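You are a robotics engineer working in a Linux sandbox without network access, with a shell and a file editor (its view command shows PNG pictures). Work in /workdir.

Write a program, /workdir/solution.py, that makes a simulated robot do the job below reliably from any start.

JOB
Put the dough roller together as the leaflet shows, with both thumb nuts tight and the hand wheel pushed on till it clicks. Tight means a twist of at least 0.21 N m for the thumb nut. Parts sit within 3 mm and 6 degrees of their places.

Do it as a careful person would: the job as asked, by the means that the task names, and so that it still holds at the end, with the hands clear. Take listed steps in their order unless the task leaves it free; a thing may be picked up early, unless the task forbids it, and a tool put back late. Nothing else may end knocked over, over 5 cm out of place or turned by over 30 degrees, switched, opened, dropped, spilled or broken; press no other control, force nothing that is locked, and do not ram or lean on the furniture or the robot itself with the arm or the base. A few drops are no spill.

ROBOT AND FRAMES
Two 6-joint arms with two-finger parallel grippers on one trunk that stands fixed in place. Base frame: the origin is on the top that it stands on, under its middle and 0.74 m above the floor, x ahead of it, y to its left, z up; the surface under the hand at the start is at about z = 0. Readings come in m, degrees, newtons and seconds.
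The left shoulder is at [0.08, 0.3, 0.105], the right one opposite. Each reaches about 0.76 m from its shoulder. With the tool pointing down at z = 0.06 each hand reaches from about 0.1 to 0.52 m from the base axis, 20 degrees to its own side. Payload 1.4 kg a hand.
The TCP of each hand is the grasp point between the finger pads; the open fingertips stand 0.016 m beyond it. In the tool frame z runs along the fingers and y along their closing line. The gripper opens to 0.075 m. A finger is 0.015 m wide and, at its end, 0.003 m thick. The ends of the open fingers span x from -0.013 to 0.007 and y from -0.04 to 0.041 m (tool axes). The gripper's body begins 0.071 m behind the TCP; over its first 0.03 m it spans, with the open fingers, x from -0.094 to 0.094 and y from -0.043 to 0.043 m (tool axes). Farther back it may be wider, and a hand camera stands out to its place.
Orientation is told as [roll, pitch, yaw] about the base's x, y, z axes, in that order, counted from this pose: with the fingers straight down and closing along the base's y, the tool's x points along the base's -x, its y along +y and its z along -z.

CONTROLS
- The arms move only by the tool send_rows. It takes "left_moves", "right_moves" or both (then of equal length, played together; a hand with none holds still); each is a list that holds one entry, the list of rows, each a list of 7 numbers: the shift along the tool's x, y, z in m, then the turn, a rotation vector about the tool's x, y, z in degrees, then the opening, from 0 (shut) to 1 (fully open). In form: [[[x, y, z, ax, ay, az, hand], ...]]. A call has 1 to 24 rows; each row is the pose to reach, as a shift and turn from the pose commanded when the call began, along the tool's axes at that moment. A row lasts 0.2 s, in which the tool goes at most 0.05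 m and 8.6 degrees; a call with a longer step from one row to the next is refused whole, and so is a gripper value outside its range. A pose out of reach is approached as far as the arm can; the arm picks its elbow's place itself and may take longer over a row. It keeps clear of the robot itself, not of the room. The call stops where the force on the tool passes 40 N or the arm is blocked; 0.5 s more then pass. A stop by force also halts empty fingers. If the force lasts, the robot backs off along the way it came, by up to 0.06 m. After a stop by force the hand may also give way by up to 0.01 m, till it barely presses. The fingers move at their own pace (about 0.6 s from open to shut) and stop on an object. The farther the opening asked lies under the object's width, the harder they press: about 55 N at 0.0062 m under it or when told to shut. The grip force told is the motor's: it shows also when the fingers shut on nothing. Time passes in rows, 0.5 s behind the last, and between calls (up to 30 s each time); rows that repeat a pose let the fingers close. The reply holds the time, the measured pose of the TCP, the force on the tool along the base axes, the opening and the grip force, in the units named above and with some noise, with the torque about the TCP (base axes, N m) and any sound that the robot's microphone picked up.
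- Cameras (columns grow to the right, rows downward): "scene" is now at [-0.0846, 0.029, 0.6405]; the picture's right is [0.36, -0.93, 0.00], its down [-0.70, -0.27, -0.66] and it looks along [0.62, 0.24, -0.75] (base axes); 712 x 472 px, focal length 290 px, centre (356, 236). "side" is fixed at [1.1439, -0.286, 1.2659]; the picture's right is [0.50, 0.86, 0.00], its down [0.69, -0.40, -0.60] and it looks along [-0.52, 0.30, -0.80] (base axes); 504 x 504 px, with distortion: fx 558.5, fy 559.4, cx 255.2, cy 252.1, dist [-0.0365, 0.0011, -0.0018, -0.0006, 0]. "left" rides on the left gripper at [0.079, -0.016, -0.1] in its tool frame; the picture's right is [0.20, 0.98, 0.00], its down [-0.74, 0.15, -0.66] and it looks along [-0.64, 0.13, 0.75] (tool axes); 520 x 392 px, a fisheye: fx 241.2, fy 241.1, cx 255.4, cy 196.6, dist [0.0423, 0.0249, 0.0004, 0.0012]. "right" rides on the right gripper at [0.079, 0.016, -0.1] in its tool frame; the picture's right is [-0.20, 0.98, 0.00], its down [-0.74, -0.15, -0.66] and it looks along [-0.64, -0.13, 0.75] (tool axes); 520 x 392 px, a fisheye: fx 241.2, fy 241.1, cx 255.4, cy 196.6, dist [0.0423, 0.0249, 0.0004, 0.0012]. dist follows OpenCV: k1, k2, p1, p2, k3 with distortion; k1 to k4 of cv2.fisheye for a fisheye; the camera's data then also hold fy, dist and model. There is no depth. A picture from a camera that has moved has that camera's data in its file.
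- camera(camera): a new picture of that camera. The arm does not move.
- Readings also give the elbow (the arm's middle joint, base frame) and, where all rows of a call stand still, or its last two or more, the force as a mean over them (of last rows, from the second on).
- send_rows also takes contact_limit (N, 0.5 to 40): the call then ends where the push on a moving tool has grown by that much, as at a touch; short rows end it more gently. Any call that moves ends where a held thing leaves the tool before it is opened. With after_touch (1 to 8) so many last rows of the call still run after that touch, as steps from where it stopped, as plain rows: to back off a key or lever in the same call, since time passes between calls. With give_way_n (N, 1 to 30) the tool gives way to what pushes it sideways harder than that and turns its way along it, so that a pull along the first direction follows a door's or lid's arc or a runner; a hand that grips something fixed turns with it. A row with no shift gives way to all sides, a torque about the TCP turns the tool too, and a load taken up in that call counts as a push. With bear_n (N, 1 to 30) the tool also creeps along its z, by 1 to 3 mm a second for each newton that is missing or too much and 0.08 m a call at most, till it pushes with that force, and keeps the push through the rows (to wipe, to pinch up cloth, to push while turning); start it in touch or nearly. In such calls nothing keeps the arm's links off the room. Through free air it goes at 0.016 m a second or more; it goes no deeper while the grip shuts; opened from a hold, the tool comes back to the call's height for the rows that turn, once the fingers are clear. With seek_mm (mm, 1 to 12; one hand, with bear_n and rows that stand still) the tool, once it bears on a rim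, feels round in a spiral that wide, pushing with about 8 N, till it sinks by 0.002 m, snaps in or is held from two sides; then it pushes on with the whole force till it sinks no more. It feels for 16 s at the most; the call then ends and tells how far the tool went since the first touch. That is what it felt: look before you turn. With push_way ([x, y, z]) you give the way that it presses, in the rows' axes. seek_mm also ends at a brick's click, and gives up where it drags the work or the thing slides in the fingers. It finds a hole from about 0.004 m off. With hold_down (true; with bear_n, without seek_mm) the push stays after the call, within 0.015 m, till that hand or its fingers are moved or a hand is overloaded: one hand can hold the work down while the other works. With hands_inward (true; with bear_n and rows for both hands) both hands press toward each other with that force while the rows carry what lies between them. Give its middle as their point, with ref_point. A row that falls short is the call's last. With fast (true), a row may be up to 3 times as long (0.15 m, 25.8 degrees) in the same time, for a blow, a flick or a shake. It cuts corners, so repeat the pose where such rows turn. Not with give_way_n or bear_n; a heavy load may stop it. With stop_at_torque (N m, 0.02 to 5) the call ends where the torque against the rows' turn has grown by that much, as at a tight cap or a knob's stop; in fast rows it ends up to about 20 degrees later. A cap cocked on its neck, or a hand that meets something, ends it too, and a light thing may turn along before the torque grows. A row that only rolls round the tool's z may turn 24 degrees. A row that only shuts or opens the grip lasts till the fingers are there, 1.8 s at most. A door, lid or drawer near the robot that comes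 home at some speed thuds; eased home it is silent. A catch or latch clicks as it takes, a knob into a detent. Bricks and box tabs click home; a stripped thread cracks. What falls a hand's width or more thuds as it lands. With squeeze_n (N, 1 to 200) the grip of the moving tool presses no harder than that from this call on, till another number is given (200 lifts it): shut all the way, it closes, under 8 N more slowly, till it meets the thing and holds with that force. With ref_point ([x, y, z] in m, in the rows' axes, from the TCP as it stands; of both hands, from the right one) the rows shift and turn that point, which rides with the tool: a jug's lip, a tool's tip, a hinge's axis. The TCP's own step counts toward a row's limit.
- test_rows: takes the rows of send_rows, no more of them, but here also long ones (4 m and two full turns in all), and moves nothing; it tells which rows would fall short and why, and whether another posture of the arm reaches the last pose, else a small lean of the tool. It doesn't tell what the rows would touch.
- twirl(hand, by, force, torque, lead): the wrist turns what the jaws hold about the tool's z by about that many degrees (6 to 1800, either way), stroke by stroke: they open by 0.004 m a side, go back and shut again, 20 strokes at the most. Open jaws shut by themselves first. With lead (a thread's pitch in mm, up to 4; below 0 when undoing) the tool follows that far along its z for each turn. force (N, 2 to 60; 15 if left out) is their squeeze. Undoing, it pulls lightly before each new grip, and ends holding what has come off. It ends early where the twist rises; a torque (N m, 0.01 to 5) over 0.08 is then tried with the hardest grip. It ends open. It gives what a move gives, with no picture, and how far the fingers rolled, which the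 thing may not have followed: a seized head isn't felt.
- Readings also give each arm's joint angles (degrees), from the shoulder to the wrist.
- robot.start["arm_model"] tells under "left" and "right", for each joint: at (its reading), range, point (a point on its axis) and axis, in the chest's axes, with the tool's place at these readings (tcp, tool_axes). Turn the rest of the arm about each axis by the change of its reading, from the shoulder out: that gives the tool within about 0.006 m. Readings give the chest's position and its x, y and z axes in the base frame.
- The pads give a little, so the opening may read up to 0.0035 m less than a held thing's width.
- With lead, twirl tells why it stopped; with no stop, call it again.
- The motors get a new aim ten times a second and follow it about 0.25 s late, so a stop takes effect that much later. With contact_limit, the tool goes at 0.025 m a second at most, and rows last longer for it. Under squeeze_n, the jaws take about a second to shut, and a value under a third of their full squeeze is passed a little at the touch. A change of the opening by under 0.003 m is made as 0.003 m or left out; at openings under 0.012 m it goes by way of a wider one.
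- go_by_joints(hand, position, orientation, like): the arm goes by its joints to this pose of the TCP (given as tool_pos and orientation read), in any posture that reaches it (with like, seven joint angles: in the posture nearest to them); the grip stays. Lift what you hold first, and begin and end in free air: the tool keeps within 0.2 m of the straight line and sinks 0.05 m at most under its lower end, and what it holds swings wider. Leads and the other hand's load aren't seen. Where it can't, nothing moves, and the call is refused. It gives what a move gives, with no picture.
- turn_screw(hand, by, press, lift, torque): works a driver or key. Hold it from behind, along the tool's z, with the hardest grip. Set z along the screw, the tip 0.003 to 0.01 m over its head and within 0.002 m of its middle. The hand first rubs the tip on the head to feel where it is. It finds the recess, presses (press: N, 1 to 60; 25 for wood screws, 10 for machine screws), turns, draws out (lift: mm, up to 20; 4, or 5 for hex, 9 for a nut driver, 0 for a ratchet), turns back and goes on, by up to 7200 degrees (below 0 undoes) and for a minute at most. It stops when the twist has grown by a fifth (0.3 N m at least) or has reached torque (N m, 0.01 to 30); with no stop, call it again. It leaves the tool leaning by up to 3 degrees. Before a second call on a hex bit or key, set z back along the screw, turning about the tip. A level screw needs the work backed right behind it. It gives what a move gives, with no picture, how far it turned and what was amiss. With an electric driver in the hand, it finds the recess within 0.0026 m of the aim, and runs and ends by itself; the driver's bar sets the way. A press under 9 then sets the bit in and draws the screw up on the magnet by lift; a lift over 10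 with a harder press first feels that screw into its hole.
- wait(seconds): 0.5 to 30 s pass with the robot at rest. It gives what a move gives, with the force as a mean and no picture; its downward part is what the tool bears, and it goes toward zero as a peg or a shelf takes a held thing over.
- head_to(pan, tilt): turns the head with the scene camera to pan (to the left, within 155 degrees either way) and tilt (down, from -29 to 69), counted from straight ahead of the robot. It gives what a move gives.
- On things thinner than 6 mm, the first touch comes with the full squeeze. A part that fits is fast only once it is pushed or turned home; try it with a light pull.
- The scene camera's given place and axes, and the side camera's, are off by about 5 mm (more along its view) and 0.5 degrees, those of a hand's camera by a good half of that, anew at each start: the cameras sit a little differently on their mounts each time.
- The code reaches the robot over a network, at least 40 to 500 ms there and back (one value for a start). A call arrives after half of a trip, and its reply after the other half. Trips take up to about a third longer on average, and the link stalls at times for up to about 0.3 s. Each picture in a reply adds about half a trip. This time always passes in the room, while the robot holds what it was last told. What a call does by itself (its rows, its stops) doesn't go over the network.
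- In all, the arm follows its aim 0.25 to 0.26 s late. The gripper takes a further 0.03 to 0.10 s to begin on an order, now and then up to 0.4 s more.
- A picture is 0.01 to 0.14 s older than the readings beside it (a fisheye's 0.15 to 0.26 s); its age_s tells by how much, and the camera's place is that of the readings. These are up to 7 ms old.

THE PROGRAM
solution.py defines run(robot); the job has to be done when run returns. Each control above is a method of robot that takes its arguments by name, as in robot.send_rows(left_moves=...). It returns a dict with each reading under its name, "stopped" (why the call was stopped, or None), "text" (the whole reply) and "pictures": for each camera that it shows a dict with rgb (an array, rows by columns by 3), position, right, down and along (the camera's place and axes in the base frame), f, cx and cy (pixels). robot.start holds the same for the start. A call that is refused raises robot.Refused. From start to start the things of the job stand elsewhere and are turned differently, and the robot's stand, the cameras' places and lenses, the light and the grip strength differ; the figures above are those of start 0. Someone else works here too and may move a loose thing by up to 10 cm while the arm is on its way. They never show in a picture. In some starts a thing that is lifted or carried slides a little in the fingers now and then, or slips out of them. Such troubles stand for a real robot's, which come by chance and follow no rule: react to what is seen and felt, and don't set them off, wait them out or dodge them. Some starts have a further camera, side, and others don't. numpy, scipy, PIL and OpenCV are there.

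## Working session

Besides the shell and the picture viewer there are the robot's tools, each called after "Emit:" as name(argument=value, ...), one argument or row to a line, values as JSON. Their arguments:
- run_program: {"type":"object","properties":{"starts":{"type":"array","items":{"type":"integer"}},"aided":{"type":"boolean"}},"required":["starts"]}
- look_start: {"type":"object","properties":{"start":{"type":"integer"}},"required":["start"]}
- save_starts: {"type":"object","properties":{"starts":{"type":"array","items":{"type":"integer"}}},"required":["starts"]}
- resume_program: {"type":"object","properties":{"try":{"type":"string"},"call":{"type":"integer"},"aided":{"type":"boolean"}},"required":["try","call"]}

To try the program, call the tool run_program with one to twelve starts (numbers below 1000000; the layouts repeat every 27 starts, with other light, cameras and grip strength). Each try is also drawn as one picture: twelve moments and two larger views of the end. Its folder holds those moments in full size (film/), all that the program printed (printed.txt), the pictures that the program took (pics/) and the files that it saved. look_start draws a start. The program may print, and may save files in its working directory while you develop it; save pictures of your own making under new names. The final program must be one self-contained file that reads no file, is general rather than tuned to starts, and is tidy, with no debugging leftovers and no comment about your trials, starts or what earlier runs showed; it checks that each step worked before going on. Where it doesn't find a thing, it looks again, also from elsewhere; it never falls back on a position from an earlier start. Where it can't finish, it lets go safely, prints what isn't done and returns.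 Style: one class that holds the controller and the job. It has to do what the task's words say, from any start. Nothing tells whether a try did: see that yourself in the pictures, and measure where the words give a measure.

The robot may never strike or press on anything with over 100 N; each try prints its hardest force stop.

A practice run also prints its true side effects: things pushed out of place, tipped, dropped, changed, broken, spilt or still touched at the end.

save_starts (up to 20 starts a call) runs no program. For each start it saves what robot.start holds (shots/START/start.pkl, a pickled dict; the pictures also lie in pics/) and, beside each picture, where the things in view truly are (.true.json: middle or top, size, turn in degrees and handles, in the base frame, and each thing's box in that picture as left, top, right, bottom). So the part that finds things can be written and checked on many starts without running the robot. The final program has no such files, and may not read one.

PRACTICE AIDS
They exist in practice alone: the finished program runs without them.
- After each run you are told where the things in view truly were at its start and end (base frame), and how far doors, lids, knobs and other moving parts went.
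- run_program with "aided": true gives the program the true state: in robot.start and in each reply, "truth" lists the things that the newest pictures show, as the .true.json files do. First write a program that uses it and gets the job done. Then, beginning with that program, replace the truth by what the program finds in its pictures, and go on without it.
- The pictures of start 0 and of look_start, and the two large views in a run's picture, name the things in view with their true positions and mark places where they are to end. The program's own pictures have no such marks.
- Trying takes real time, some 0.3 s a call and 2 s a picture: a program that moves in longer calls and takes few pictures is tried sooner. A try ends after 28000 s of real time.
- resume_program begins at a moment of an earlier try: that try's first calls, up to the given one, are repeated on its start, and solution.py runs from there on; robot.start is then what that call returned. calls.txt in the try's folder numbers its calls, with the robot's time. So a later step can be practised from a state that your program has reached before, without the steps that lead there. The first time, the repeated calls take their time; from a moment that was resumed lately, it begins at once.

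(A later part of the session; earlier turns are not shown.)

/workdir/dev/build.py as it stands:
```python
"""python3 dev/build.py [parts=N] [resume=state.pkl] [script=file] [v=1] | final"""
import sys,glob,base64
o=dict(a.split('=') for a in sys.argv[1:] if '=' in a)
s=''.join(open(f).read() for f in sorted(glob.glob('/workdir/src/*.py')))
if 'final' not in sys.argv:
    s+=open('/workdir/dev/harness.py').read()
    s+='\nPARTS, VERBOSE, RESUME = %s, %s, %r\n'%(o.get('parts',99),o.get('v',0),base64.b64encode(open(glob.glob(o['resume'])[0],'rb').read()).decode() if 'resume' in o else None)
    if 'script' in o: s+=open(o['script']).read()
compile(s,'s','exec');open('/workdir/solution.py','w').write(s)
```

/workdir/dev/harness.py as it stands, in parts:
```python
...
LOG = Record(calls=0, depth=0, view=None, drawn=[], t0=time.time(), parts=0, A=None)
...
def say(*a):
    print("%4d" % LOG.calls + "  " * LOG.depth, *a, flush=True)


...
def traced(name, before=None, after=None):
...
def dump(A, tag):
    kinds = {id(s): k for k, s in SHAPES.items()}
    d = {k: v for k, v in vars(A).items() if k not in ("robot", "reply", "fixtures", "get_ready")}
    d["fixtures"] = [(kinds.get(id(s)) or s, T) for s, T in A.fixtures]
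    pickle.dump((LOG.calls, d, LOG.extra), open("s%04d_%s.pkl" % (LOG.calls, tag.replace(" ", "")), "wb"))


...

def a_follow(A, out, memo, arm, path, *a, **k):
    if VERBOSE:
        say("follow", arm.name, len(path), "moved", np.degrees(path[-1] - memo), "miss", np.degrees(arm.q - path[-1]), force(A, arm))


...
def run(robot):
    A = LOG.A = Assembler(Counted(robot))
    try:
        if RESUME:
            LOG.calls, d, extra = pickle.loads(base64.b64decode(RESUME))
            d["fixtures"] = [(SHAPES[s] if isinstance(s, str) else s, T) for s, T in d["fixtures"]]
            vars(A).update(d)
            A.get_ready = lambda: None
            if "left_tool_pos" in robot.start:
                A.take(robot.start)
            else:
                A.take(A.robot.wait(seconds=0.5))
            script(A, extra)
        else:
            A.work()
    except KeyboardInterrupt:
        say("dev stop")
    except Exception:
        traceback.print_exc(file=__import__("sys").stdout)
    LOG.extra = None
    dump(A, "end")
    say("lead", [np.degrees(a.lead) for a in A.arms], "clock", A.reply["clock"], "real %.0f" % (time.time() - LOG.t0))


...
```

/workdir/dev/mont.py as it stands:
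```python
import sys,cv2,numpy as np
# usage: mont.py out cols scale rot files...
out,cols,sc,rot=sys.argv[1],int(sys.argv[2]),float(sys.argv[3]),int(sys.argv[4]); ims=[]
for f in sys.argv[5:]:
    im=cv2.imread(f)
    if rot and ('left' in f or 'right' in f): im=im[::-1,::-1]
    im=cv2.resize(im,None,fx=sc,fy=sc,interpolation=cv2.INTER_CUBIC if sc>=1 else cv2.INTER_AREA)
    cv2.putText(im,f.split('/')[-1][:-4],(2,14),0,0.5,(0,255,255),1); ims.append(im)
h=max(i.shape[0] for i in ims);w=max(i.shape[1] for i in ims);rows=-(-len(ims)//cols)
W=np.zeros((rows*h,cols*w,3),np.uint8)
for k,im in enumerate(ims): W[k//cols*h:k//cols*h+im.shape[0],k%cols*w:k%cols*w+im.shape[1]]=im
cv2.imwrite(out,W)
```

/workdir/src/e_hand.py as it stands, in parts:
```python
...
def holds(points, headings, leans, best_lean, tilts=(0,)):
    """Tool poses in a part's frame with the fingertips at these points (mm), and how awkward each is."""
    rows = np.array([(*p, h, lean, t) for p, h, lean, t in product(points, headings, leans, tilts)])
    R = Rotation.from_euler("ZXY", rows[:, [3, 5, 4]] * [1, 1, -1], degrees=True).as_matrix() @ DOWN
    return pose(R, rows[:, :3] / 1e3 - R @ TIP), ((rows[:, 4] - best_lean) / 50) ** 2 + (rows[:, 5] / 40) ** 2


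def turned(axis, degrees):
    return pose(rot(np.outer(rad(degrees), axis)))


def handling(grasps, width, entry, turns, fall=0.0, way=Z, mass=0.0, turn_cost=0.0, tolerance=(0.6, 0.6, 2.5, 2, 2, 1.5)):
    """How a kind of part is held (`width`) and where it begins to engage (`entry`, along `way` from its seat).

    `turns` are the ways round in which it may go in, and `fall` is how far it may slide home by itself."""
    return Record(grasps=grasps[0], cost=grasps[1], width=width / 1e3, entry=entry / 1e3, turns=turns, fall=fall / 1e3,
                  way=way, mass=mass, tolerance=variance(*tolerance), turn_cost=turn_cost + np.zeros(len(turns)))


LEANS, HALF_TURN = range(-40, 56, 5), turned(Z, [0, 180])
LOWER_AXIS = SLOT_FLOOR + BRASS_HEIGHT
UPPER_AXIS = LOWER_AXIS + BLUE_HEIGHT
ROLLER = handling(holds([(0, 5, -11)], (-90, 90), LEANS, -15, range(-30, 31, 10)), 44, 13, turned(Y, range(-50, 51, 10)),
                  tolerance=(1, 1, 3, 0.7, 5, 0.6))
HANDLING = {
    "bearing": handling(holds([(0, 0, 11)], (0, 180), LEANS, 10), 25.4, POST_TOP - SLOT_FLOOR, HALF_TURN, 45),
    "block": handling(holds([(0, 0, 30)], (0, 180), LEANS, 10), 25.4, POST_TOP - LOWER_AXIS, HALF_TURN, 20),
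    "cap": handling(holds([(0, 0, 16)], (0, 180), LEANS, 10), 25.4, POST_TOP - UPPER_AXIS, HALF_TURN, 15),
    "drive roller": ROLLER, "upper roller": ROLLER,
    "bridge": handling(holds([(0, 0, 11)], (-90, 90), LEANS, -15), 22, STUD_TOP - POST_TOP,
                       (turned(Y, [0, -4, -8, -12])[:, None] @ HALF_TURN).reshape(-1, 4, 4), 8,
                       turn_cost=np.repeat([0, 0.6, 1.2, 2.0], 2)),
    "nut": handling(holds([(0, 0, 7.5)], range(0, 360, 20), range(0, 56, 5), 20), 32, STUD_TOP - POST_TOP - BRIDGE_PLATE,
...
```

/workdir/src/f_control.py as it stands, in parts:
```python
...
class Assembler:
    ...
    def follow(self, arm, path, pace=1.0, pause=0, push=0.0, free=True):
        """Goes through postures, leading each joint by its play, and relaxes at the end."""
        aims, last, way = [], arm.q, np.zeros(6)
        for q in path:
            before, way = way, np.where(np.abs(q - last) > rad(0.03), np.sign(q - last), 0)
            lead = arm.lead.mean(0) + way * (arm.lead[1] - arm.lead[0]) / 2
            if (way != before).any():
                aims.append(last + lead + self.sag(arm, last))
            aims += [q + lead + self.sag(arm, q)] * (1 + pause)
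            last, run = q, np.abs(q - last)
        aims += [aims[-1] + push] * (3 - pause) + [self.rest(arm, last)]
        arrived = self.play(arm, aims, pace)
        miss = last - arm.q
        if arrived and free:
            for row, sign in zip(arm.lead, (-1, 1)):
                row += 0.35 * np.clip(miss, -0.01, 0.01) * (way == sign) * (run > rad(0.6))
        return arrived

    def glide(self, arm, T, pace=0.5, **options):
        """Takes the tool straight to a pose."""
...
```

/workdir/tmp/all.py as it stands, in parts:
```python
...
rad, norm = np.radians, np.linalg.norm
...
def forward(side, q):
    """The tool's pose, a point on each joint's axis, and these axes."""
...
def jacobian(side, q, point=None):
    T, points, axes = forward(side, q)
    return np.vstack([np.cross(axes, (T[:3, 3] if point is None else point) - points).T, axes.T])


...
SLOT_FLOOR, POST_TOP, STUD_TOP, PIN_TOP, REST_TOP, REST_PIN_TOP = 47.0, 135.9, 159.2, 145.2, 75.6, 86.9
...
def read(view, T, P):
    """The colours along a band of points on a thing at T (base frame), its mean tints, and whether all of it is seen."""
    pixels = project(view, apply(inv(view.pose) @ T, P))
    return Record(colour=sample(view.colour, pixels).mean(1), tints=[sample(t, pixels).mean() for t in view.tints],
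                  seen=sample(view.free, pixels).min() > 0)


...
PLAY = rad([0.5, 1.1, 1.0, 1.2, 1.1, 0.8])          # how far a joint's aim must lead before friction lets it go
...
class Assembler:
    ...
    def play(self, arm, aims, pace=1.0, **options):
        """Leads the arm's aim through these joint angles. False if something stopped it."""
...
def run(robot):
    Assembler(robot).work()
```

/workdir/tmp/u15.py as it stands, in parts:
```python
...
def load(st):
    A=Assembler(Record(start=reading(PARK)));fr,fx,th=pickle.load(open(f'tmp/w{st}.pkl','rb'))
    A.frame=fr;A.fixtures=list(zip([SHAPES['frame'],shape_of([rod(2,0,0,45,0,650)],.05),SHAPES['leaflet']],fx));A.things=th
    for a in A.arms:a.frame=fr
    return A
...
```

```bash
cd /workdir; R=runs/016_start0; cut -c1-190 $R/printed.txt | head -62; ls $R/*.jpg | tr '\n' ' '
```

```text
  75 ===== drive roller [ 0.  0. 67.] clock 178.6 real 4
  75   route left 2 to [ 75. -15.  95.  82.   0.   0.]
  76   follow left 2 moved [102.62 -26.37   3.21  25.22 -16.23  27.76] miss [ 0.33 -0.61  0.94  0.27 -0.13  0.41] F [-2. -2. -5.] w 32.1
  76   route right 1 to [-130.   20.   62.   80.    0.    0.]
  77   follow right 1 moved [-54.75  35.66 -38.87  10.41   0.59   0.23] miss [-0.9  -0.16  1.48 -0.71  0.7   0.  ] F [ 0.  1. -1.] w 75.0
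  77   route left 1 to [145.  45.  25.  80.   0.   0.]
  78   follow left 1 moved [ 69.67  60.61 -70.94  -2.27   0.13  -0.41] miss [ 0.74 -4.06  7.44 -4.48 -0.27  0.12] F [ 2. -3. -2.] w 32.1
  80   known [('wheel', 506, -45), ('plate', 302, 31), ('plate', 630, 4), ('block', 152, 196), ('block', 306, -183), ('cap', 232, -50), ('cap', 357, -49), ('nut', 563, -244), ('nut', 455, 47
  80   pick left drive roller at [240.08 472.26  33.07] yaw -81 merit -0.68 z [ 0.17  0.26 -0.95] stop None
  80     route left 1 to [ 45.  -0. 114.  64. -15.  35.]
  82     follow left 1 moved [-100.26  -41.06   81.56  -11.17  -15.07   35.09] miss [-0.21 -0.67  0.01 -0.23 -0.02 -0.42] F [-1.  1. -0.] w 74.8
  83     sight left drive roller q 0.96 n 190 [ 0.8   1.03  0.27  0.05 -0.1  -0.6 ] err [ 0.62  0.39 -0.86 -3.98 -1.55 -0.11] [-15.66   4.13]
  84     follow left 2 moved [ 0.22  2.44  5.09 -6.59 -0.08  1.05] miss [ 0.05  0.3   0.23 -0.56 -0.08 -0.17] F [-1. -1. -2.] w 63.8
  84     trim False [-0.6  -0.46  2.26  0.08  0.05 -0.2 ] -> [-0.6  -0.46  2.26  0.08  0.05 -0.2 ]
  85     follow left 1 moved [-0.05  1.16  3.03 -4.17  0.08  0.17] miss [ 0.07  0.17 -0.02 -0.22  0.   -0.16] F [ 0. -0. -2.] w 63.8
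  85     trim False [-0.4  -0.79  0.65 -0.01  0.03 -0.22] -> [-0.4  -0.79  0.65 -0.01  0.03 -0.22]
  87     follow left 3 moved [ 0.   -3.   -8.69 11.69  0.   -0.  ] miss [-0.22  1.04  0.4  -0.2   0.06 -0.2 ] F [ 1.  1. -6.] w 43.3
  87   picked True F [ 1.  1. -6.] w 43.3
  87   put_in
  87     route left 3 to [-14. -22. 153.  -3.  31. -99.]
  89     follow left 3 moved [ -58.91  -23.33   39.26  -67.4    46.74 -134.92] miss [-0.41  1.29 -0.29  3.58  0.34 -0.06] F [ 6. -2. -4.] w 43.3
  90     held True q 0.46 n 89 [ 0.14  1.32 -1.54 -0.15  0.89 -0.57]
  90     sight left frame q 0.72 n 282 [ 0.7  -1.64  2.15 -0.09 -0.27 -0.24] err [ 0.65  0.22 -0.57 -4.04 -1.53 -0.12] [-14.72   4.13]
  91       follow left 2 moved [ 0.    2.89  0.   -4.17  0.   -0.38] miss [ 0.11  0.3  -0.12  3.31 -1.13 -0.78] F [ 3. -2. -1.] w 43.3
  92       follow left 2 moved [ 0.    0.    0.   -3.17  0.94  0.66] miss [-0.14 -0.03  0.01  3.2  -0.91 -0.69] F [ 2.  1. -0.] w 43.3
  93       follow left 2 moved [ 0.    0.    0.   -3.21  1.16  0.61] miss [-0.01  0.08  0.01  3.01 -1.13 -0.57] F [-2.  1. -0.] w 43.3
  93     trim True [ 9.83 -2.21 -2.86 -0.58 -5.67  0.17] -> [ 7.68  1.6  11.08  0.46 -7.52  0.47]
  94     held True q 0.90 n 169 [-0.27  0.63  1.28  0.12 -0.54  0.36]
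  94     sight left frame q 0.71 n 274 [ 0.46 -1.3   1.78 -0.25 -0.24 -0.24] err [ 0.72  0.17 -0.46 -4.07 -1.51 -0.06] [-14.35   3.68]
  95       follow left 2 moved [ 0.   -0.73  0.   -2.53  0.86  0.19] miss [ 0.02  0.7   0.02  2.54 -0.88 -0.17] F [ 1.  0. -5.] w 43.3
  96       follow left 2 moved [ 0.   -0.71  0.   -2.58  0.84  0.19] miss [ 0.09  0.46 -0.01  2.52 -0.78  0.6 ] F [ 4. -0. -5.] w 43.3
  97       follow left 2 moved [ 0.   -0.47  0.   -2.51  0.61 -0.49] miss [-0.12  0.79 -0.05  2.54 -0.73 -0.24] F [ 3. -0. -2.] w 43.3
  97     trim True [ 7.04  1.35 12.39 -0.37 -7.56  0.17] -> [ 6.85  1.65 12.28 -0.39 -7.55  0.27]
  98     held True q 0.90 n 168 [ 0.08 -0.02 -0.01  0.01  0.01  0.02]
  98     sight left frame q 0.61 n 235 [ 0.72 -0.98  1.1  -0.15 -0.07 -0.11] err [ 0.74  0.08 -0.32 -4.11 -1.49 -0.04] [-14.01   3.58]
  99       follow left 2 moved [ 0.   -0.53  0.   -2.71  1.02  0.08] miss [-0.21  0.36  0.04  2.48 -0.11  0.2 ] F [-2. -0. -4.] w 43.3
 100       follow left 2 moved [ 0.63 -0.41  0.   -2.6  -0.59  0.12] miss [-0.63  0.33  0.12  2.49  0.23  0.07] F [ 2. -1. -4.] w 43.3
 101       follow left 2 moved [ 0.52 -0.34  0.   -2.75  0.    0.  ] miss [-0.36  0.4  -0.03  2.45  0.39  0.5 ] F [ 2. -0. -3.] w 43.3
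 101     trim True [ 7.48  1.72 11.93 -0.33 -7.39  0.39] -> [ 6.8  -0.42  9.96 -1.49 -6.91  0.2 ]
 101     let_down from [-6.45  0.36  9.04  1.25  5.9  -0.2 ]
 102       follow left 1 moved [0.   0.71 0.   0.   0.   0.  ] miss [-0.06 -0.14 -0.02  0.04 -0.33 -1.01] F [ 2.  0. -4.] w 43.3
 103       follow left 1 moved [  0.16   4.7    6.55 -17.92   0.5    1.09] miss [-2.36 -2.63 -1.17  3.4   5.12  1.62] F [-20. -13.  17.] w 43.3
 103     let_down False at [-2.02  0.64  7.36  3.96 -0.54  1.15] F [-20. -13.  17.] w 43.3
 104     follow left 1 moved [ 2.37 -3.31 -2.53  6.23 -5.13 -1.61] miss [-0.09 -0.11  0.54  2.92  0.25 -0.42] F [ 3. -3. -4.] w 43.3
 105     held True q 0.93 n 173 [-0.08 -0.01 -0.05 -0.02  0.17 -0.06]
 105     sight left frame q 0.57 n 211 [ 0.44 -0.21  1.43 -0.07 -0.21 -0.03] err [ 0.75  0.07 -0.27 -4.12 -1.49 -0.02] [-13.83   3.47]
 106       follow left 2 moved [ 0.    0.56  0.   -4.45  0.18  0.27] miss [-0.18  0.52 -0.07  3.11 -0.19 -0.3 ] F [ 4. -1. -4.] w 43.3
 107       follow left 2 moved [ 0.   -0.37  0.   -3.08  0.51  0.2 ] miss [-0.03 -0.23  0.07  2.79 -0.04  1.2 ] F [ 1.  2. -2.] w 43.3
 108       follow left 2 moved [ 0.    0.24  0.   -3.01  0.1  -1.09] miss [ 0.    0.86 -0.08  2.58 -0.18 -0.08] F [ 6. -1. -4.] w 43.3
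 108     trim True [10.38 -1.78 11.65 -0.62 -4.27 -0.13] -> [ 6.18 -0.62 12.91 -0.88 -3.74 -0.15]
 109     held True q 0.90 n 167 [ 0.05 -0.    0.06  0.   -0.11  0.  ]
 109     sight left frame q 0.67 n 231 [ 0.36 -0.96  0.68 -0.04 -0.05 -0.11] err [ 0.76  0.04 -0.22 -4.13 -1.48 -0.03] [-13.7    3.51]
 110       follow left 2 moved [ 0.   -0.65  0.   -2.57  0.    0.09] miss [ 0.12  0.31 -0.03  2.62  0.26  0.41] F [ 1. -3. -3.] w 43.3
 111       follow left 2 moved [ 0.   -0.35  0.   -2.54 -0.57 -0.35] miss [-0.31 -0.65 -0.01  3.27 -0.74  0.44] F [ 0.  0. -4.] w 43.3
 112       follow left 2 moved [ 0.    0.65  0.   -3.22  1.28 -0.63] miss [-0.15  0.8  -0.01  2.52  0.3  -0.16] F [ 3.  0. -5.] w 43.3
 112     trim True [ 6.34 -1.57 12.34 -0.9  -3.58 -0.33] -> [ 6.43 -1.11 12.43 -1.08 -3.57 -0.53]
 113     held True q 0.90 n 168 [ 0.09 -0.01  0.03 -0.   -0.22 -0.  ]
 113     sight left frame q 0.68 n 234 [ 0.18 -1.17  1.32 -0.27 -0.18 -0.1 ] err [ 0.79  0.02 -0.16 -4.15 -1.46  0.02] [-13.5    3.38]
 114       follow left 2 moved [ 0.77 -1.18  0.   -2.18 -1.48  0.33] miss [-0.3   0.29  0.12  2.34 -0.28  0.75] F [ 2. -1. -4.] w 43.3
 115       follow left 1 moved [ 0.    0.    0.   -2.73  0.78 -0.91] miss [-0.05 -0.01  0.01  2.73 -0.52  0.86] F [ 3. -1. -5.] w 43.3
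 116       follow left 2 moved [ 0.    0.    0.   -2.75  0.6  -0.88] miss [-0.06  0.03 -0.    3.13  0.48  0.13] F [ 2. -1. -4.] w 43.3
 116     trim True [ 6.02 -1.06 13.33 -1.47 -3.74 -0.73] -> [ 7.35 -2.41 11.55 -1.41 -3.69 -0.63]
runs/016_start0/o0083.jpg runs/016_start0/o0090.jpg runs/016_start0/o0094.jpg runs/016_start0/o0098.jpg runs/016_start0/o0105.jpg runs/016_start0/o0109.jpg runs/016_start0/o0113.jpg runs/016_start0/o0120.jpg runs/016_start0/o0124.jpg runs/016_start0/o0128.jpg runs/016_start0/o0136.jpg runs/016_start0/o0140.jpg runs/016_start0/o0145.jpg runs/016_start0/o0153.jpg runs/016_start0/o0157.jpg runs/016_start0/o0161.jpg 
```

```bash
cd /workdir; R=runs/016_start0; python3 dev/mont.py tmp/a.png 2 0.6 0 $R/o0083.jpg $R/o0090.jpg $R/o0098.jpg $R/o0161.jpg; grep STOP $R/printed.txt
```

```text
 133         STOPPED send_rows stopped in row 9 (left hand): the force on the tool passed its limit at 49 N (the readings are from after the stop); the commanded pose is now the measured one
 142         STOPPED send_rows stopped in row 6 (left hand): the force on the tool passed its limit at 40 N (the readings are from after the stop); the commanded pose is now the measured one
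 150         STOPPED send_rows stopped in row 8 (left hand): the force on the tool passed its limit at 56 N (the readings are from after the stop); the commanded pose is now the measured one
```

View /workdir/tmp/a.png

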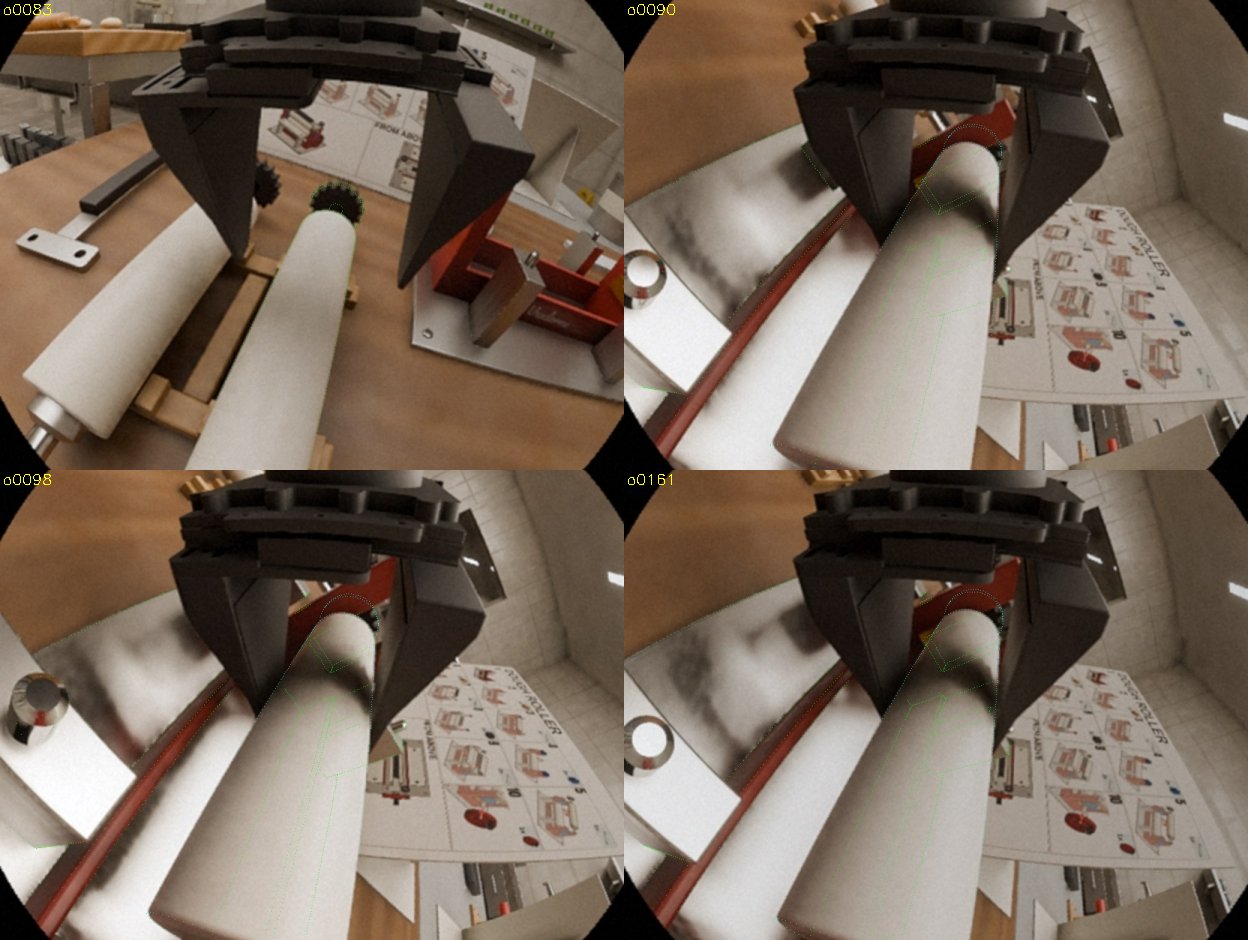

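View /workdir/runs/016_start0/film.png

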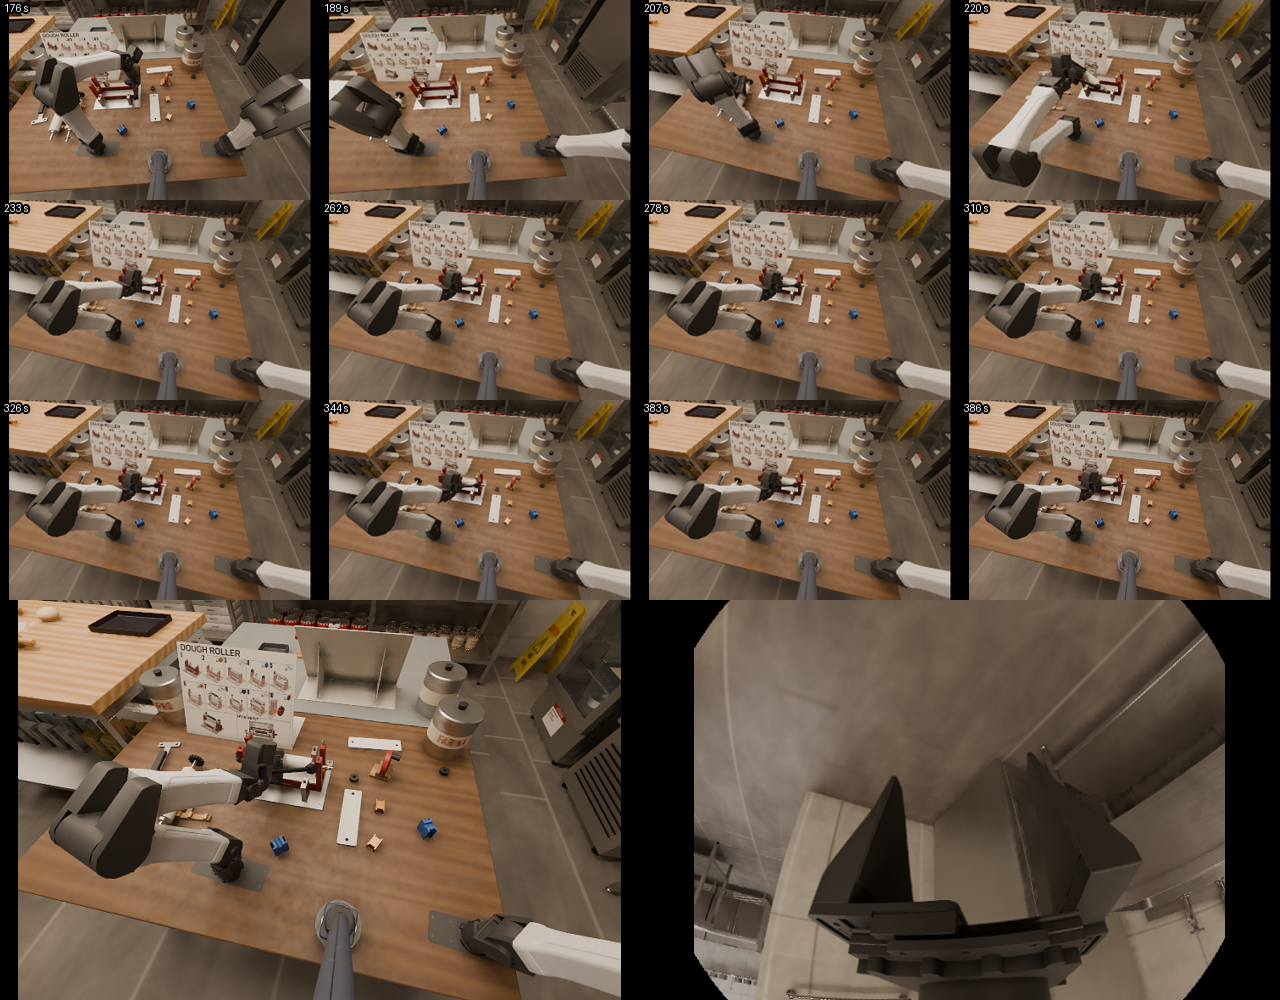

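```bash
cd /workdir; python3 - <<'E'
s=open('/workdir/src/e_hand.py').read()
a=s.index('ROLLER = handling(');b=s.index('HANDLING = {')
s=s[:a]+'''ROLLER = dict(grasps=holds([(0, 5, -11)], (-90, 90), LEANS, -15, range(-30, 31, 10)), width=44, mass=0.45,
              turns=turned(Y, range(-40, 41, 10)), turn_cost=(np.arange(-40, 41, 10) / 35) ** 2, tolerance=(2, 1, 3, 1, 6, 1))
'''+s[b:]
s=s.replace('''    "drive roller": ROLLER, "upper roller": ROLLER,
''','''    "drive roller": handling(entry=POST_TOP - LOWER_AXIS + 6, **ROLLER),
    "upper roller": handling(entry=POST_TOP - UPPER_AXIS + 6, **ROLLER),
''')
open('/workdir/src/e_hand.py','w').write(s)
s=open('/workdir/dev/harness.py').read()
s=s.replace('''def a_follow(A, out, memo, arm, path, *a, **k):
''','''DATA = []
def a_play(A, out, memo, arm, *a, **k):
    DATA.append((LOG.calls, arm.side, arm.held and arm.held.kind, arm.held and arm.held.grip, memo, arm.q, arm.aim, A.reply[arm.name + "_ft_force"], A.reply[arm.name + "_torque"]))
traced("play", lambda A, arm, *a, **k: arm.q, a_play)


def a_follow(A, out, memo, arm, path, *a, **k):
''').replace('''    dump(A, "end")
''','''    dump(A, "end")
    pickle.dump(DATA, open("data.pkl", "wb"))
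''')
open('/workdir/dev/harness.py','w').write(s)
E
cat > tmp/s1.py <<'E'
def script(A, extra):
    arm=A.arms[0];arm.lead=np.array([-PLAY,PLAY])
    for q in ([45,-10,100,70,0,0],[45,0,110,20,25,0],[45,15,90,30,-40,60]):
        q=rad(q);A.play(arm,[q]*3)
        for s in (1,-1,1,-1):
            A.play(arm,[q+s*rad([2.5,2.5,2.5,4,4,4])]*6)
            say(s,np.degrees(arm.aim-arm.q),A.reply['left_ft_force'],A.reply['left_torque'])
E
python3 dev/build.py v=1 resume='runs/016_start0/s0087*' script=tmp/s1.py
```

```text
(no output)
```

Emit:
resume_program(
  try="016_start0",
  call=87,
)

```text
start 0: the program ran to its end; ended at 249 s after 15 calls; force stops 0; side effects: dr lower is still touched; picture: runs/017_start0/film.png
truly, at the start (base frame, m): 
truly, at the end (base frame, m): 
  89 1 [ 0.31 -0.01 -0.17  0.06  1.35  0.57] [2.0, -1.1, -3.2] [-0.03, -0.12, 0.09]
  90 -1 [-0.91 -2.28 -1.8  -3.56 -1.29 -1.21] [-0.3, 1.2, -8.4] [0.02, 0.21, -0.03]
  91 1 [ 0.48 -0.33 -0.21  0.01  1.4   0.74] [1.4, -1.4, -3.6] [-0.04, -0.07, 0.04]
  92 -1 [ 0.19 -1.78 -2.9  -3.03 -2.05  0.  ] [-0.9, 0.2, -9.2] [0.01, 0.21, -0.09]
  94 1 [ 0.64 -0.16  0.27 -3.7   2.77  1.34] [2.2, -1.1, -0.1] [-0.29, 0.02, 0.18]
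  95 -1 [-0.45 -3.53 -3.07 -6.3   0.03 -0.34] [-0.9, 0.9, -9.9] [-0.02, 0.26, 0.06]
  96 1 [ 0.57  0.36 -0.37 -3.07  2.96  1.11] [0.8, -1.6, -2.2] [-0.19, -0.04, 0.04]
  97 -1 [-0.21 -2.47 -4.   -6.28 -0.29 -0.24] [-0.7, 0.6, -10.4] [-0.06, 0.23, 0.07]
  99 1 [ 0.15  0.32 -1.89 -2.27 -0.85  1.21] [0.1, -1.1, -3.0] [-0.07, -0.12, 0.01]
 100 -1 [-0.34 -3.37 -2.6  -6.59 -3.41 -0.13] [-0.2, 0.3, -10.4] [0.0, 0.14, 0.04]
 101 1 [ 0.1  -0.82 -0.99 -3.03 -1.08  1.09] [-0.3, -1.7, -4.2] [-0.08, -0.05, 0.08]
 102 -1 [-0.35 -3.86 -2.08 -6.52 -3.43 -0.34] [-0.6, 0.3, -8.5] [0.08, 0.19, 0.05]
 102 lead [array([[-0.5, -1.1, -1. , -1.2, -1.1, -0.8],
       [ 0.5,  1.1,  1. ,  1.2,  1.1,  0.8]]), array([[-0.25, -0.9 , -1.2 , -1.07, -0.9 , -0.75],
       [ 0.5 ,  1.16,  0.8 ,  1.4 ,  1.1 ,  0.8 ]])] clock 248.8 real 125
```

```bash
cd /workdir; cat > tmp/u20.py <<'E'
exec(open('dev/fake.py').read())
D=pickle.load(open('runs/017_start0/data.pkl','rb'))
tau=[];e=[];g=[]
for n,side,kind,grip,q0,q,aim,F,M in D:
    if n in(88,93,98):continue
    J=jacobian(side,q);tau.append(J.T@np.r_[F,M]);e.append(aim-q)
    g.append(jacobian(side,q,(forward(side,q)[0]@grip)[:3,3])[2]*9.8)
tau,e,g=map(np.array,(tau,e,g))
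for j in range(6): print(j,'k',(tau[:,j]@e[:,j])/(e[:,j]@e[:,j]),np.polyfit(e[:,j],tau[:,j],1),'centre deg',np.degrees(e[:,j].reshape(3,4).mean(1)),'g',g[:,j].reshape(3,4).mean(1),'ratio',e[:,j].reshape(3,4).mean(1)/g[:,j].reshape(3,4).mean(1))
print(np.c_[np.degrees(e),tau])
E
python3 tmp/u20.py
```

```text
0 k -47.19984085611107 [-46.8773  -0.0793] centre deg [ 0.0179  0.1365 -0.111 ] g [0. 0. 0.] ratio [ inf  inf -inf]
1 k -70.40895994613352 [-53.8965   0.8714] centre deg [-1.0991 -1.451  -1.9354] g [-2.2198 -3.6392 -4.3429] ratio [0.0086 0.007  0.0078]
2 k -69.88520804321456 [-57.4307   0.582 ] centre deg [-1.2719 -1.7923 -1.8891] g [-2.6199 -3.5737 -3.5894] ratio [0.0085 0.0088 0.0092]
3 k -11.815922847155251 [-13.8779  -0.1823] centre deg [-1.6309 -4.8382 -4.5998] g [-0.2    -1.1366 -1.1302] ratio [0.1424 0.0743 0.071 ]
4 k -11.222142684658225 [-11.4418  -0.0507] centre deg [-0.1463  1.3666 -2.1926] g [-0.0116  0.4714 -0.5444] ratio [0.2202 0.0506 0.0703]
5 k -8.93968700671976 [-8.2521 -0.0262] centre deg [0.0234 0.4686 0.4586] g [-0.0059  0.1223  0.1082] ratio [-0.069   0.0669  0.074 ]
[[ 0.308  -0.01   -0.1713  0.0595  1.3539  0.5651 -0.441   0.666   0.6316 -0.1873 -0.4906 -0.2154]
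 [-0.9108 -2.2771 -1.8032 -3.5611 -1.285  -1.2101  0.2602  2.2364  2.4724  0.3839  0.3965  0.1485]
 [ 0.485  -0.3305 -0.21    0.0057  1.3976  0.7351 -0.4284  0.7593  0.8962 -0.     -0.4339 -0.15  ]
 [ 0.1895 -1.7786 -2.9034 -3.0276 -2.0515  0.0037  0.1027  2.3304  2.9199  0.7016  0.3042  0.1901]
 [ 0.6407 -0.159   0.2746 -3.7022  2.7733  1.3382 -0.7684  0.2696  0.0833  0.0927 -0.4242 -0.2306]
 [-0.4526 -3.5331 -3.0731 -6.2958  0.0254 -0.3364  0.5842  4.0644  4.0292  1.5539 -0.034   0.1084]
 [ 0.5674  0.356  -0.3688 -3.0747  2.9574  1.1119 -0.5494  0.8944  1.0369  0.462  -0.4513 -0.1636]
 [-0.2096 -2.468  -4.002  -6.28   -0.2897 -0.2391  0.4476  4.2157  4.2455  1.6423 -0.1396  0.0523]
 [ 0.1476  0.316  -1.8887 -2.2652 -0.8462  1.2085 -0.4095  1.2664  1.2193  0.4442 -0.1026 -0.1245]
 [-0.3382 -3.3741 -2.5992 -6.5874 -3.4101 -0.1278  0.2134  4.8294  4.0639  1.4431  0.7816 -0.16  ]
 [ 0.0989 -0.8234 -0.9913 -3.0297 -1.0813  1.0918 -0.4358  1.8481  1.864   0.7637 -0.0049 -0.2256]
 [-0.3521 -3.8601 -2.0772 -6.5167 -3.4328 -0.338   0.3305  3.9538  3.3815  1.2367  0.7665 -0.0918]]/workdir/tmp/u20.py:9: RuntimeWarning: divide by zero encountered in divide
  for j in range(6): print(j,'k',(tau[:,j]@e[:,j])/(e[:,j]@e[:,j]),np.polyfit(e[:,j],tau[:,j],1),'centre deg',np.degrees(e[:,j].reshape(3,4).mean(1)),'g',g[:,j].reshape(3,4).mean(1),'ratio',e[:,j].reshape(3,4).mean(1)/g[:,j].reshape(3,4).mean(1))
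```

```bash
cd /workdir; python3 - <<'E'
s=open('/workdir/src/e_hand.py').read()
s=s.replace("mass=0.45","mass=0.68")
s=s.replace("HALF_TURN, 45),","HALF_TURN, 45, mass=0.08),").replace("HALF_TURN, 20),","HALF_TURN, 20, mass=0.04),").replace("HALF_TURN, 15),","HALF_TURN, 15, mass=0.08),")
s=s.replace("turn_cost=np.repeat([0, 0.6, 1.2, 2.0], 2)),","mass=0.2, turn_cost=np.repeat([0, 0.6, 1.2, 2.0], 2), tolerance=(0.4, 0.4, 2, 0.7, 2, 0.2)),")
open('/workdir/src/e_hand.py','w').write(s)
s=open('/workdir/src/f_control.py').read()
a=s.index("        miss = last - arm.q\n");b=s.index("        return arrived\n\n    def glide")
s=s[:a]+'''        if arrived and free:
            miss = np.clip(last - arm.q, -0.025, 0.025) * (run > rad(0.6)) * (0.2 if run.max() < rad(25) else 0.07)
            arm.lead += miss * [1 + (way < 0), 1 + (way > 0)]
'''+s[b:]
open('/workdir/src/f_control.py','w').write(s)
E
python3 tmp/u15.py 1 3; python3 dev/build.py parts=4 v=1 resume='runs/012_start0/s0075*'
```

```text
1 2s beari:L-0.7f15 beari:R-0.9f15 drive:L-0.2 block:L-0.4f6 block:R-1.4f0 upper:L-0.1 cap:L-2.6f15 cap:R-0.8f15 bridg:L-1.8f3 nut:L-0.2 nut:L-0.3 plate:L-1.8f3 plate:L-inf(give-1.0 take-inf) wheel:R-1.2
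3 2s beari:L-0.7f15 beari:R-0.9f15 drive:L-0.2 block:L-0.4f6 block:L-0.9f0 upper:L-0.1 cap:L-2.0f15 cap:L-0.5f15 bridg:L-1.5f3 nut:L-0.2 nut:L-0.2 plate:L-1.5f3 plate:R-2.6>L-1.0f3 wheel:R-1.2
```

Emit:
resume_program(
  try="012_start0",
  call=75,
)

```text
start 0: the program ran to its end; ended at 332 s after 59 calls; force stops 0; side effects: dr lower is still touched; picture: runs/018_start0/film.png
truly, at the start (base frame, m): 
truly, at the end (base frame, m): 
.64  0.37 -0.49 -0.68] F [-6.  1.  2.] w 43.5
 127     let_down False at [ 8.11 -2.32 11.79 -1.12 -2.45  0.21] F [-6.  1.  2.] w 43.5
 128     follow left 4 moved [  0.04  -5.12 -14.6   22.07   0.46   0.73] miss [ 0.   -0.25  0.69 -0.46 -0.06  0.19] F [-2. -0. -7.] w 43.5
 129     held True q 0.56 n 100 [0.13 0.46 0.64 0.1  1.03 0.21]
 129     sight left frame q 0.86 n 586 [ 0.28  0.3   0.28 -0.01 -0.04  0.09] err [ 0.83  0.05 -0.3  -4.08 -1.35  0.16] [-14.48   2.14]
 130       follow left 2 moved [-0.59 -0.39  0.    0.78  1.24 -0.97] miss [ 0.06  0.12  0.08 -0.04  0.07 -0.06] F [ 0. -2. -6.] w 43.5
 130     trim True [-2.36  0.38  0.81  0.59 -0.96  1.23] -> [-0.18 -0.7   1.14  0.13 -1.11  0.18]
 131     held True q 0.46 n 82 [ 0.24  0.59  0.96  0.11 -0.72  0.23]
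 131     sight left frame q 0.81 n 529 [ 0.5   0.28  0.42 -0.02 -0.06  0.  ] err [ 0.83  0.05 -0.29 -4.08 -1.35  0.16] [-14.49   2.1 ]
 131     trim False [-0.16 -0.63  2.48 -0.59 -1.12 -0.17] -> [-0.16 -0.63  2.48 -0.59 -1.12 -0.17]
 131     let_down from [-3.63  0.57 78.41  0.45  0.09  0.17]
 132       follow left 1 moved [0.   1.99 0.   0.   0.   0.  ] miss [-0.18  0.22 -0.21  0.29  0.01 -0.1 ] F [-2.  0. -8.] w 43.5
 133       follow left 4 moved [  0.47   4.37  15.2  -22.05  -0.64   0.21] miss [-0.12 -1.04 -1.43  1.81 -0.66  0.21] F [-3.  0.  3.] w 43.5
 133     let_down False at [ 1.7  -2.99  5.47 -0.48 -0.52 -0.68] F [-3.  0.  3.] w 43.5
 134     follow left 4 moved [  0.13  -4.93 -14.94  20.52   0.66  -0.2 ] miss [-0.21 -0.19 -0.2  -0.06 -0.07 -0.01] F [-1.  0. -6.] w 43.5
Traceback (most recent call last):
  File "solution.py", line 1460, in run
    script(A, extra)
    ~~~~~~^^^^^^^^^^
  File "solution.py", line 1476, in script
    A.work()
    ~~~~~~^^
  File "solution.py", line 1305, in work
    self.fit_part(kind, seat)
    ~~~~~~~~~~~~~^^^^^^^^^^^^
  File "solution.py", line 1360, in g
    out = f(self, *a, **k)
  File "solution.py", line 1297, in fit_part
    elif self.put_in(plan.arm, plan.seat):
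         ~~~~~~~~~~~^^^^^^^^^^^^^^^^^^^^^
  File "solution.py", line 1360, in g
    out = f(self, *a, **k)
  File "solution.py", line 1251, in put_in
    raise Trouble(f"the {thing.kind} doesn't go in")
<run_path>.Trouble: the drive roller doesn't go in
 134 lead [array([[-0.55, -0.94, -1.27, -1.1 , -1.22, -0.52],
       [ 0.4 ,  1.23,  0.83,  1.96,  1.26,  1.11]]), array([[-0.33, -0.87, -1.2 , -1.  , -0.9 , -0.75],
       [ 0.56,  1.16,  0.7 ,  1.34,  1.1 ,  0.8 ]])] clock 331.7 real 327
```

```bash
cd /workdir; R=runs/018_start0; cut -c1-180 $R/printed.txt | sed -n '9,62p'; python3 dev/mont.py tmp/a.png 2 0.7 0 $(ls $R/o*.jpg | sed -n '2p;3p;5p;8p')
```

```text
  80   route left 1 to [145.  45.  25.  80.   0.   0.]
  81   follow left 1 moved [-0.79  3.96 -5.49  3.83  1.31 -0.49] miss [ 0.26 -1.8   2.48 -1.68 -0.33  0.05] F [ 3. -3. -3.] w 32.1
  83   known [('wheel', 506, -45), ('plate', 302, 31), ('plate', 630, 4), ('block', 152, 196), ('block', 306, -183), ('cap', 232, -50), ('cap', 357, -49), ('nut', 563, -244), ('nut
  83   route left 2 to [-80.  45.  25.  80.   0.   0.]
  86   follow left 2 moved [-225.27    1.74   -2.36    1.62    0.34   -0.06] miss [-0.76  1.72 -1.28  1.66  0.22 -0.23] F [-0. -2. -1.] w 32.1
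  88   known [('wheel', 506, -45), ('plate', 302, 31), ('plate', 630, 4), ('block', 152, 196), ('block', 306, -183), ('cap', 232, -50), ('cap', 357, -49), ('nut', 563, -244), ('nut
  88   pick left drive roller at [238.91 473.09  34.78] yaw -81 merit -1.78 z [ 0.17  0.09 -0.98] stop None
  88     route left 2 to [ 42.   7. 106.  72. -10.  33.]
  90     follow left 2 moved [122.73 -39.33  82.34  -9.34  -9.8   33.72] miss [ 0.25  0.85 -1.44  0.81 -0.75  0.24] F [2. 4. 2.] w 74.8
  91     sight left drive roller q 0.96 n 205 [ 0.53  0.23 -0.93 -0.08  0.06 -0.79] err [ 0.62  0.4  -0.92 -3.96 -1.55 -0.11] [-15.78   4.16]
  92     follow left 2 moved [-0.4   0.88  6.69 -7.55  0.74  0.41] miss [ 0.11 -0.16  0.25 -0.18 -0.19  0.35] F [-3. -1. -1.] w 63.8
  92     trim False [0.32 0.08 0.37 0.04 0.24 0.23] -> [0.32 0.08 0.37 0.04 0.24 0.23]
  93     follow left 1 moved [-0.11  1.53  2.89 -4.34  0.19 -0.35] miss [-0.06  0.28 -0.07 -0.19  0.   -0.26] F [ 0.  0. -2.] w 63.8
  93     trim False [-0.87 -0.18  1.04  0.04 -0.05 -0.19] -> [-0.87 -0.18  1.04  0.04 -0.05 -0.19]
  95     follow left 3 moved [ 0.   -2.83 -8.42 11.25  0.    0.  ] miss [-0.11  0.06 -0.74  1.02 -0.02 -0.11] F [ 1.  1. -5.] w 43.5
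  95   picked True F [ 1.  1. -5.] w 43.5
  95   put_in
  95     route left 2 to [ -3. -18. 122.  41.  11. -95.]
  97     follow left 2 moved [ -45.05  -25.68   16.76  -32.62   20.83 -128.62] miss [-0.26  0.25 -1.14  0.29  0.59 -0.6 ] F [ 3. -2. -3.] w 43.5
  98     held True q 0.33 n 57 [-0.7   0.56 -2.68 -0.01  2.08 -0.59]
  98     sight left frame q 0.78 n 579 [ 1.54 -0.63  1.57 -0.23 -0.23 -0.16] err [ 0.7   0.31 -0.78 -3.98 -1.52 -0.03] [-15.47   3.47]
  99       follow left 1 moved [-0.78  3.93  0.    1.83  1.33  0.  ] miss [ 0.08 -0.22 -0.34 -0.47 -0.23 -0.04] F [ 1. -1. -5.] w 43.5
 100       follow left 2 moved [0.   0.73 0.   0.57 0.   0.18] miss [-0.02  0.08 -0.01 -1.07 -0.1  -0.31] F [-1.  1. -7.] w 43.5
 101       follow left 2 moved [0.   0.   0.   1.03 0.23 0.31] miss [-0.   -0.03 -0.03  0.36 -0.12 -0.22] F [-3.  2. -9.] w 43.5
 101     trim True [ -0.87  -0.85 -29.59   1.55  -0.45   0.06] -> [ 0.72  0.24  0.22  0.34 -6.74 -0.03]
 102     held True q 0.31 n 24 [ 0.22  0.23  0.   -0.   -0.17 -0.17]
 102     sight left frame q 0.92 n 461 [ 0.9  -1.07  1.22 -0.15 -0.17 -0.29] err [ 0.75  0.27 -0.7  -3.99 -1.49 -0.01] [-15.31   3.15]
 102     trim False [ 0.48 -0.27  0.33  0.35 -6.69 -0.46] -> [ 0.48 -0.27  0.33  0.35 -6.69 -0.46]
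 102     let_down from [-1.45  0.52 80.56 -0.41  5.67  0.47]
 103       follow left 1 moved [0.   2.34 0.   0.   0.   0.  ] miss [-0.13 -0.21 -0.09  0.07  0.01 -0.03] F [ 1.  2. -7.] w 43.5
 105       follow left 4 moved [ -0.2    0.18  22.02 -30.07   0.54   0.62] miss [-0.42 -0.94 -1.97  2.29  0.08  0.33] F [-0. -2.  3.] w 43.5
 105     let_down False at [ 2.86 -2.62  7.21  0.23 -0.57 -0.61] F [-0. -2.  3.] w 43.5
 106     follow left 4 moved [  0.47  -5.24 -14.34  20.19  -0.11  -0.29] miss [-0.53 -0.75 -0.81  0.51  0.17 -0.3 ] F [-1.  1. -6.] w 43.5
 107     held True q 0.31 n 53 [-0.53 -0.22 -0.1  -0.01  1.11  0.03]
 107     sight left frame q 0.76 n 522 [ 1.01 -0.69  1.12 -0.17 -0.12 -0.11] err [ 0.78  0.2  -0.58 -4.01 -1.47  0.03] [-15.05   2.84]
 108       follow left 2 moved [ 0.    1.58  0.    0.45  0.98 -0.37] miss [-0.07 -0.03  0.06 -0.06 -0.26 -0.13] F [ 1.  1. -8.] w 43.5
 109       follow left 2 moved [0.   0.   0.   0.   0.39 0.  ] miss [-0.02  0.03 -0.06  0.04  0.12 -0.02] F [ 1.  1. -5.] w 43.5
 109     trim True [  0.71   2.84 -10.89   0.8    0.13   1.11] -> [-0.03 -0.26 -0.53  0.05 -1.71  0.01]
 110     held True q 0.31 n 52 [-0.22  0.1   0.22  0.01 -0.11  0.01]
 110     sight left frame q 0.94 n 600 [ 0.66 -1.06  1.09 -0.14 -0.16 -0.19] err [ 0.82  0.18 -0.54 -4.02 -1.44  0.05] [-14.96   2.66]
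 111       follow left 2 moved [ 0.    0.    0.    0.   -0.33  0.13] miss [-0.12  0.02 -0.08  0.11  0.54 -0.27] F [-1.  1. -8.] w 43.5
 111     trim True [-0.46 -1.06 -0.12 -0.05 -1.78 -0.17] -> [-0.47 -0.92 -0.29 -0.13 -1.8  -0.28]
 112     held True q 0.30 n 52 [-0.1   0.08  0.2   0.01 -0.1   0.04]
 112     sight left frame q 0.93 n 595 [ 0.34 -1.28  0.92 -0.17 -0.12 -0.2 ] err [ 0.85  0.17 -0.5  -4.03 -1.41  0.07] [-14.86   2.51]
 113       follow left 2 moved [ 0.    0.    0.    0.   -0.44  0.15] miss [-0.02  0.04  0.06 -0.12 -0.08  0.07] F [ 0.  2. -6.] w 43.5
 113     trim True [-0.71 -1.33 -0.08 -0.3  -1.77 -0.35] -> [-0.57  0.37  0.27 -0.03 -1.82  0.16]
 113     let_down from [ 1.19  0.01 80.62 -0.06  0.8  -0.16]
 114       follow left 1 moved [0.   2.34 0.   0.   0.   0.  ] miss [-0.04  0.08 -0.14  0.18  0.11 -0.05] F [ 0.  2. -5.] w 43.5
 115       follow left 4 moved [ -0.12   2.76  17.12 -23.09   0.19  -0.13] miss [-0.36 -1.   -1.53  1.83  0.21 -0.45] F [-5.  1.  3.] w 43.5
 115     let_down False at [ 2.73 -1.82  6.32 -0.19 -0.79  0.12] F [-5.  1.  3.] w 43.5
 116     follow left 4 moved [  0.42  -5.1  -14.83  20.62  -0.25   0.5 ] miss [-0.21 -0.21 -0.79  0.28 -0.01  0.19] F [ 1. -0. -5.] w 43.5
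 117     held True q 0.37 n 62 [-0.62 -0.36 -0.82 -0.05  1.8  -0.26]
 117     sight left frame q 0.78 n 529 [ 0.66 -0.2   0.76 -0.08 -0.06  0.1 ] err [ 0.84  0.12 -0.42 -4.05 -1.41  0.09] [-14.68   2.5 ]
 118       follow left 1 moved [-0.7   0.87  0.    1.31  2.01 -0.87] miss [-0.12  0.1  -0.08  0.05  0.01 -0.08] F [ 1. -0. -6.] w 43.5
```

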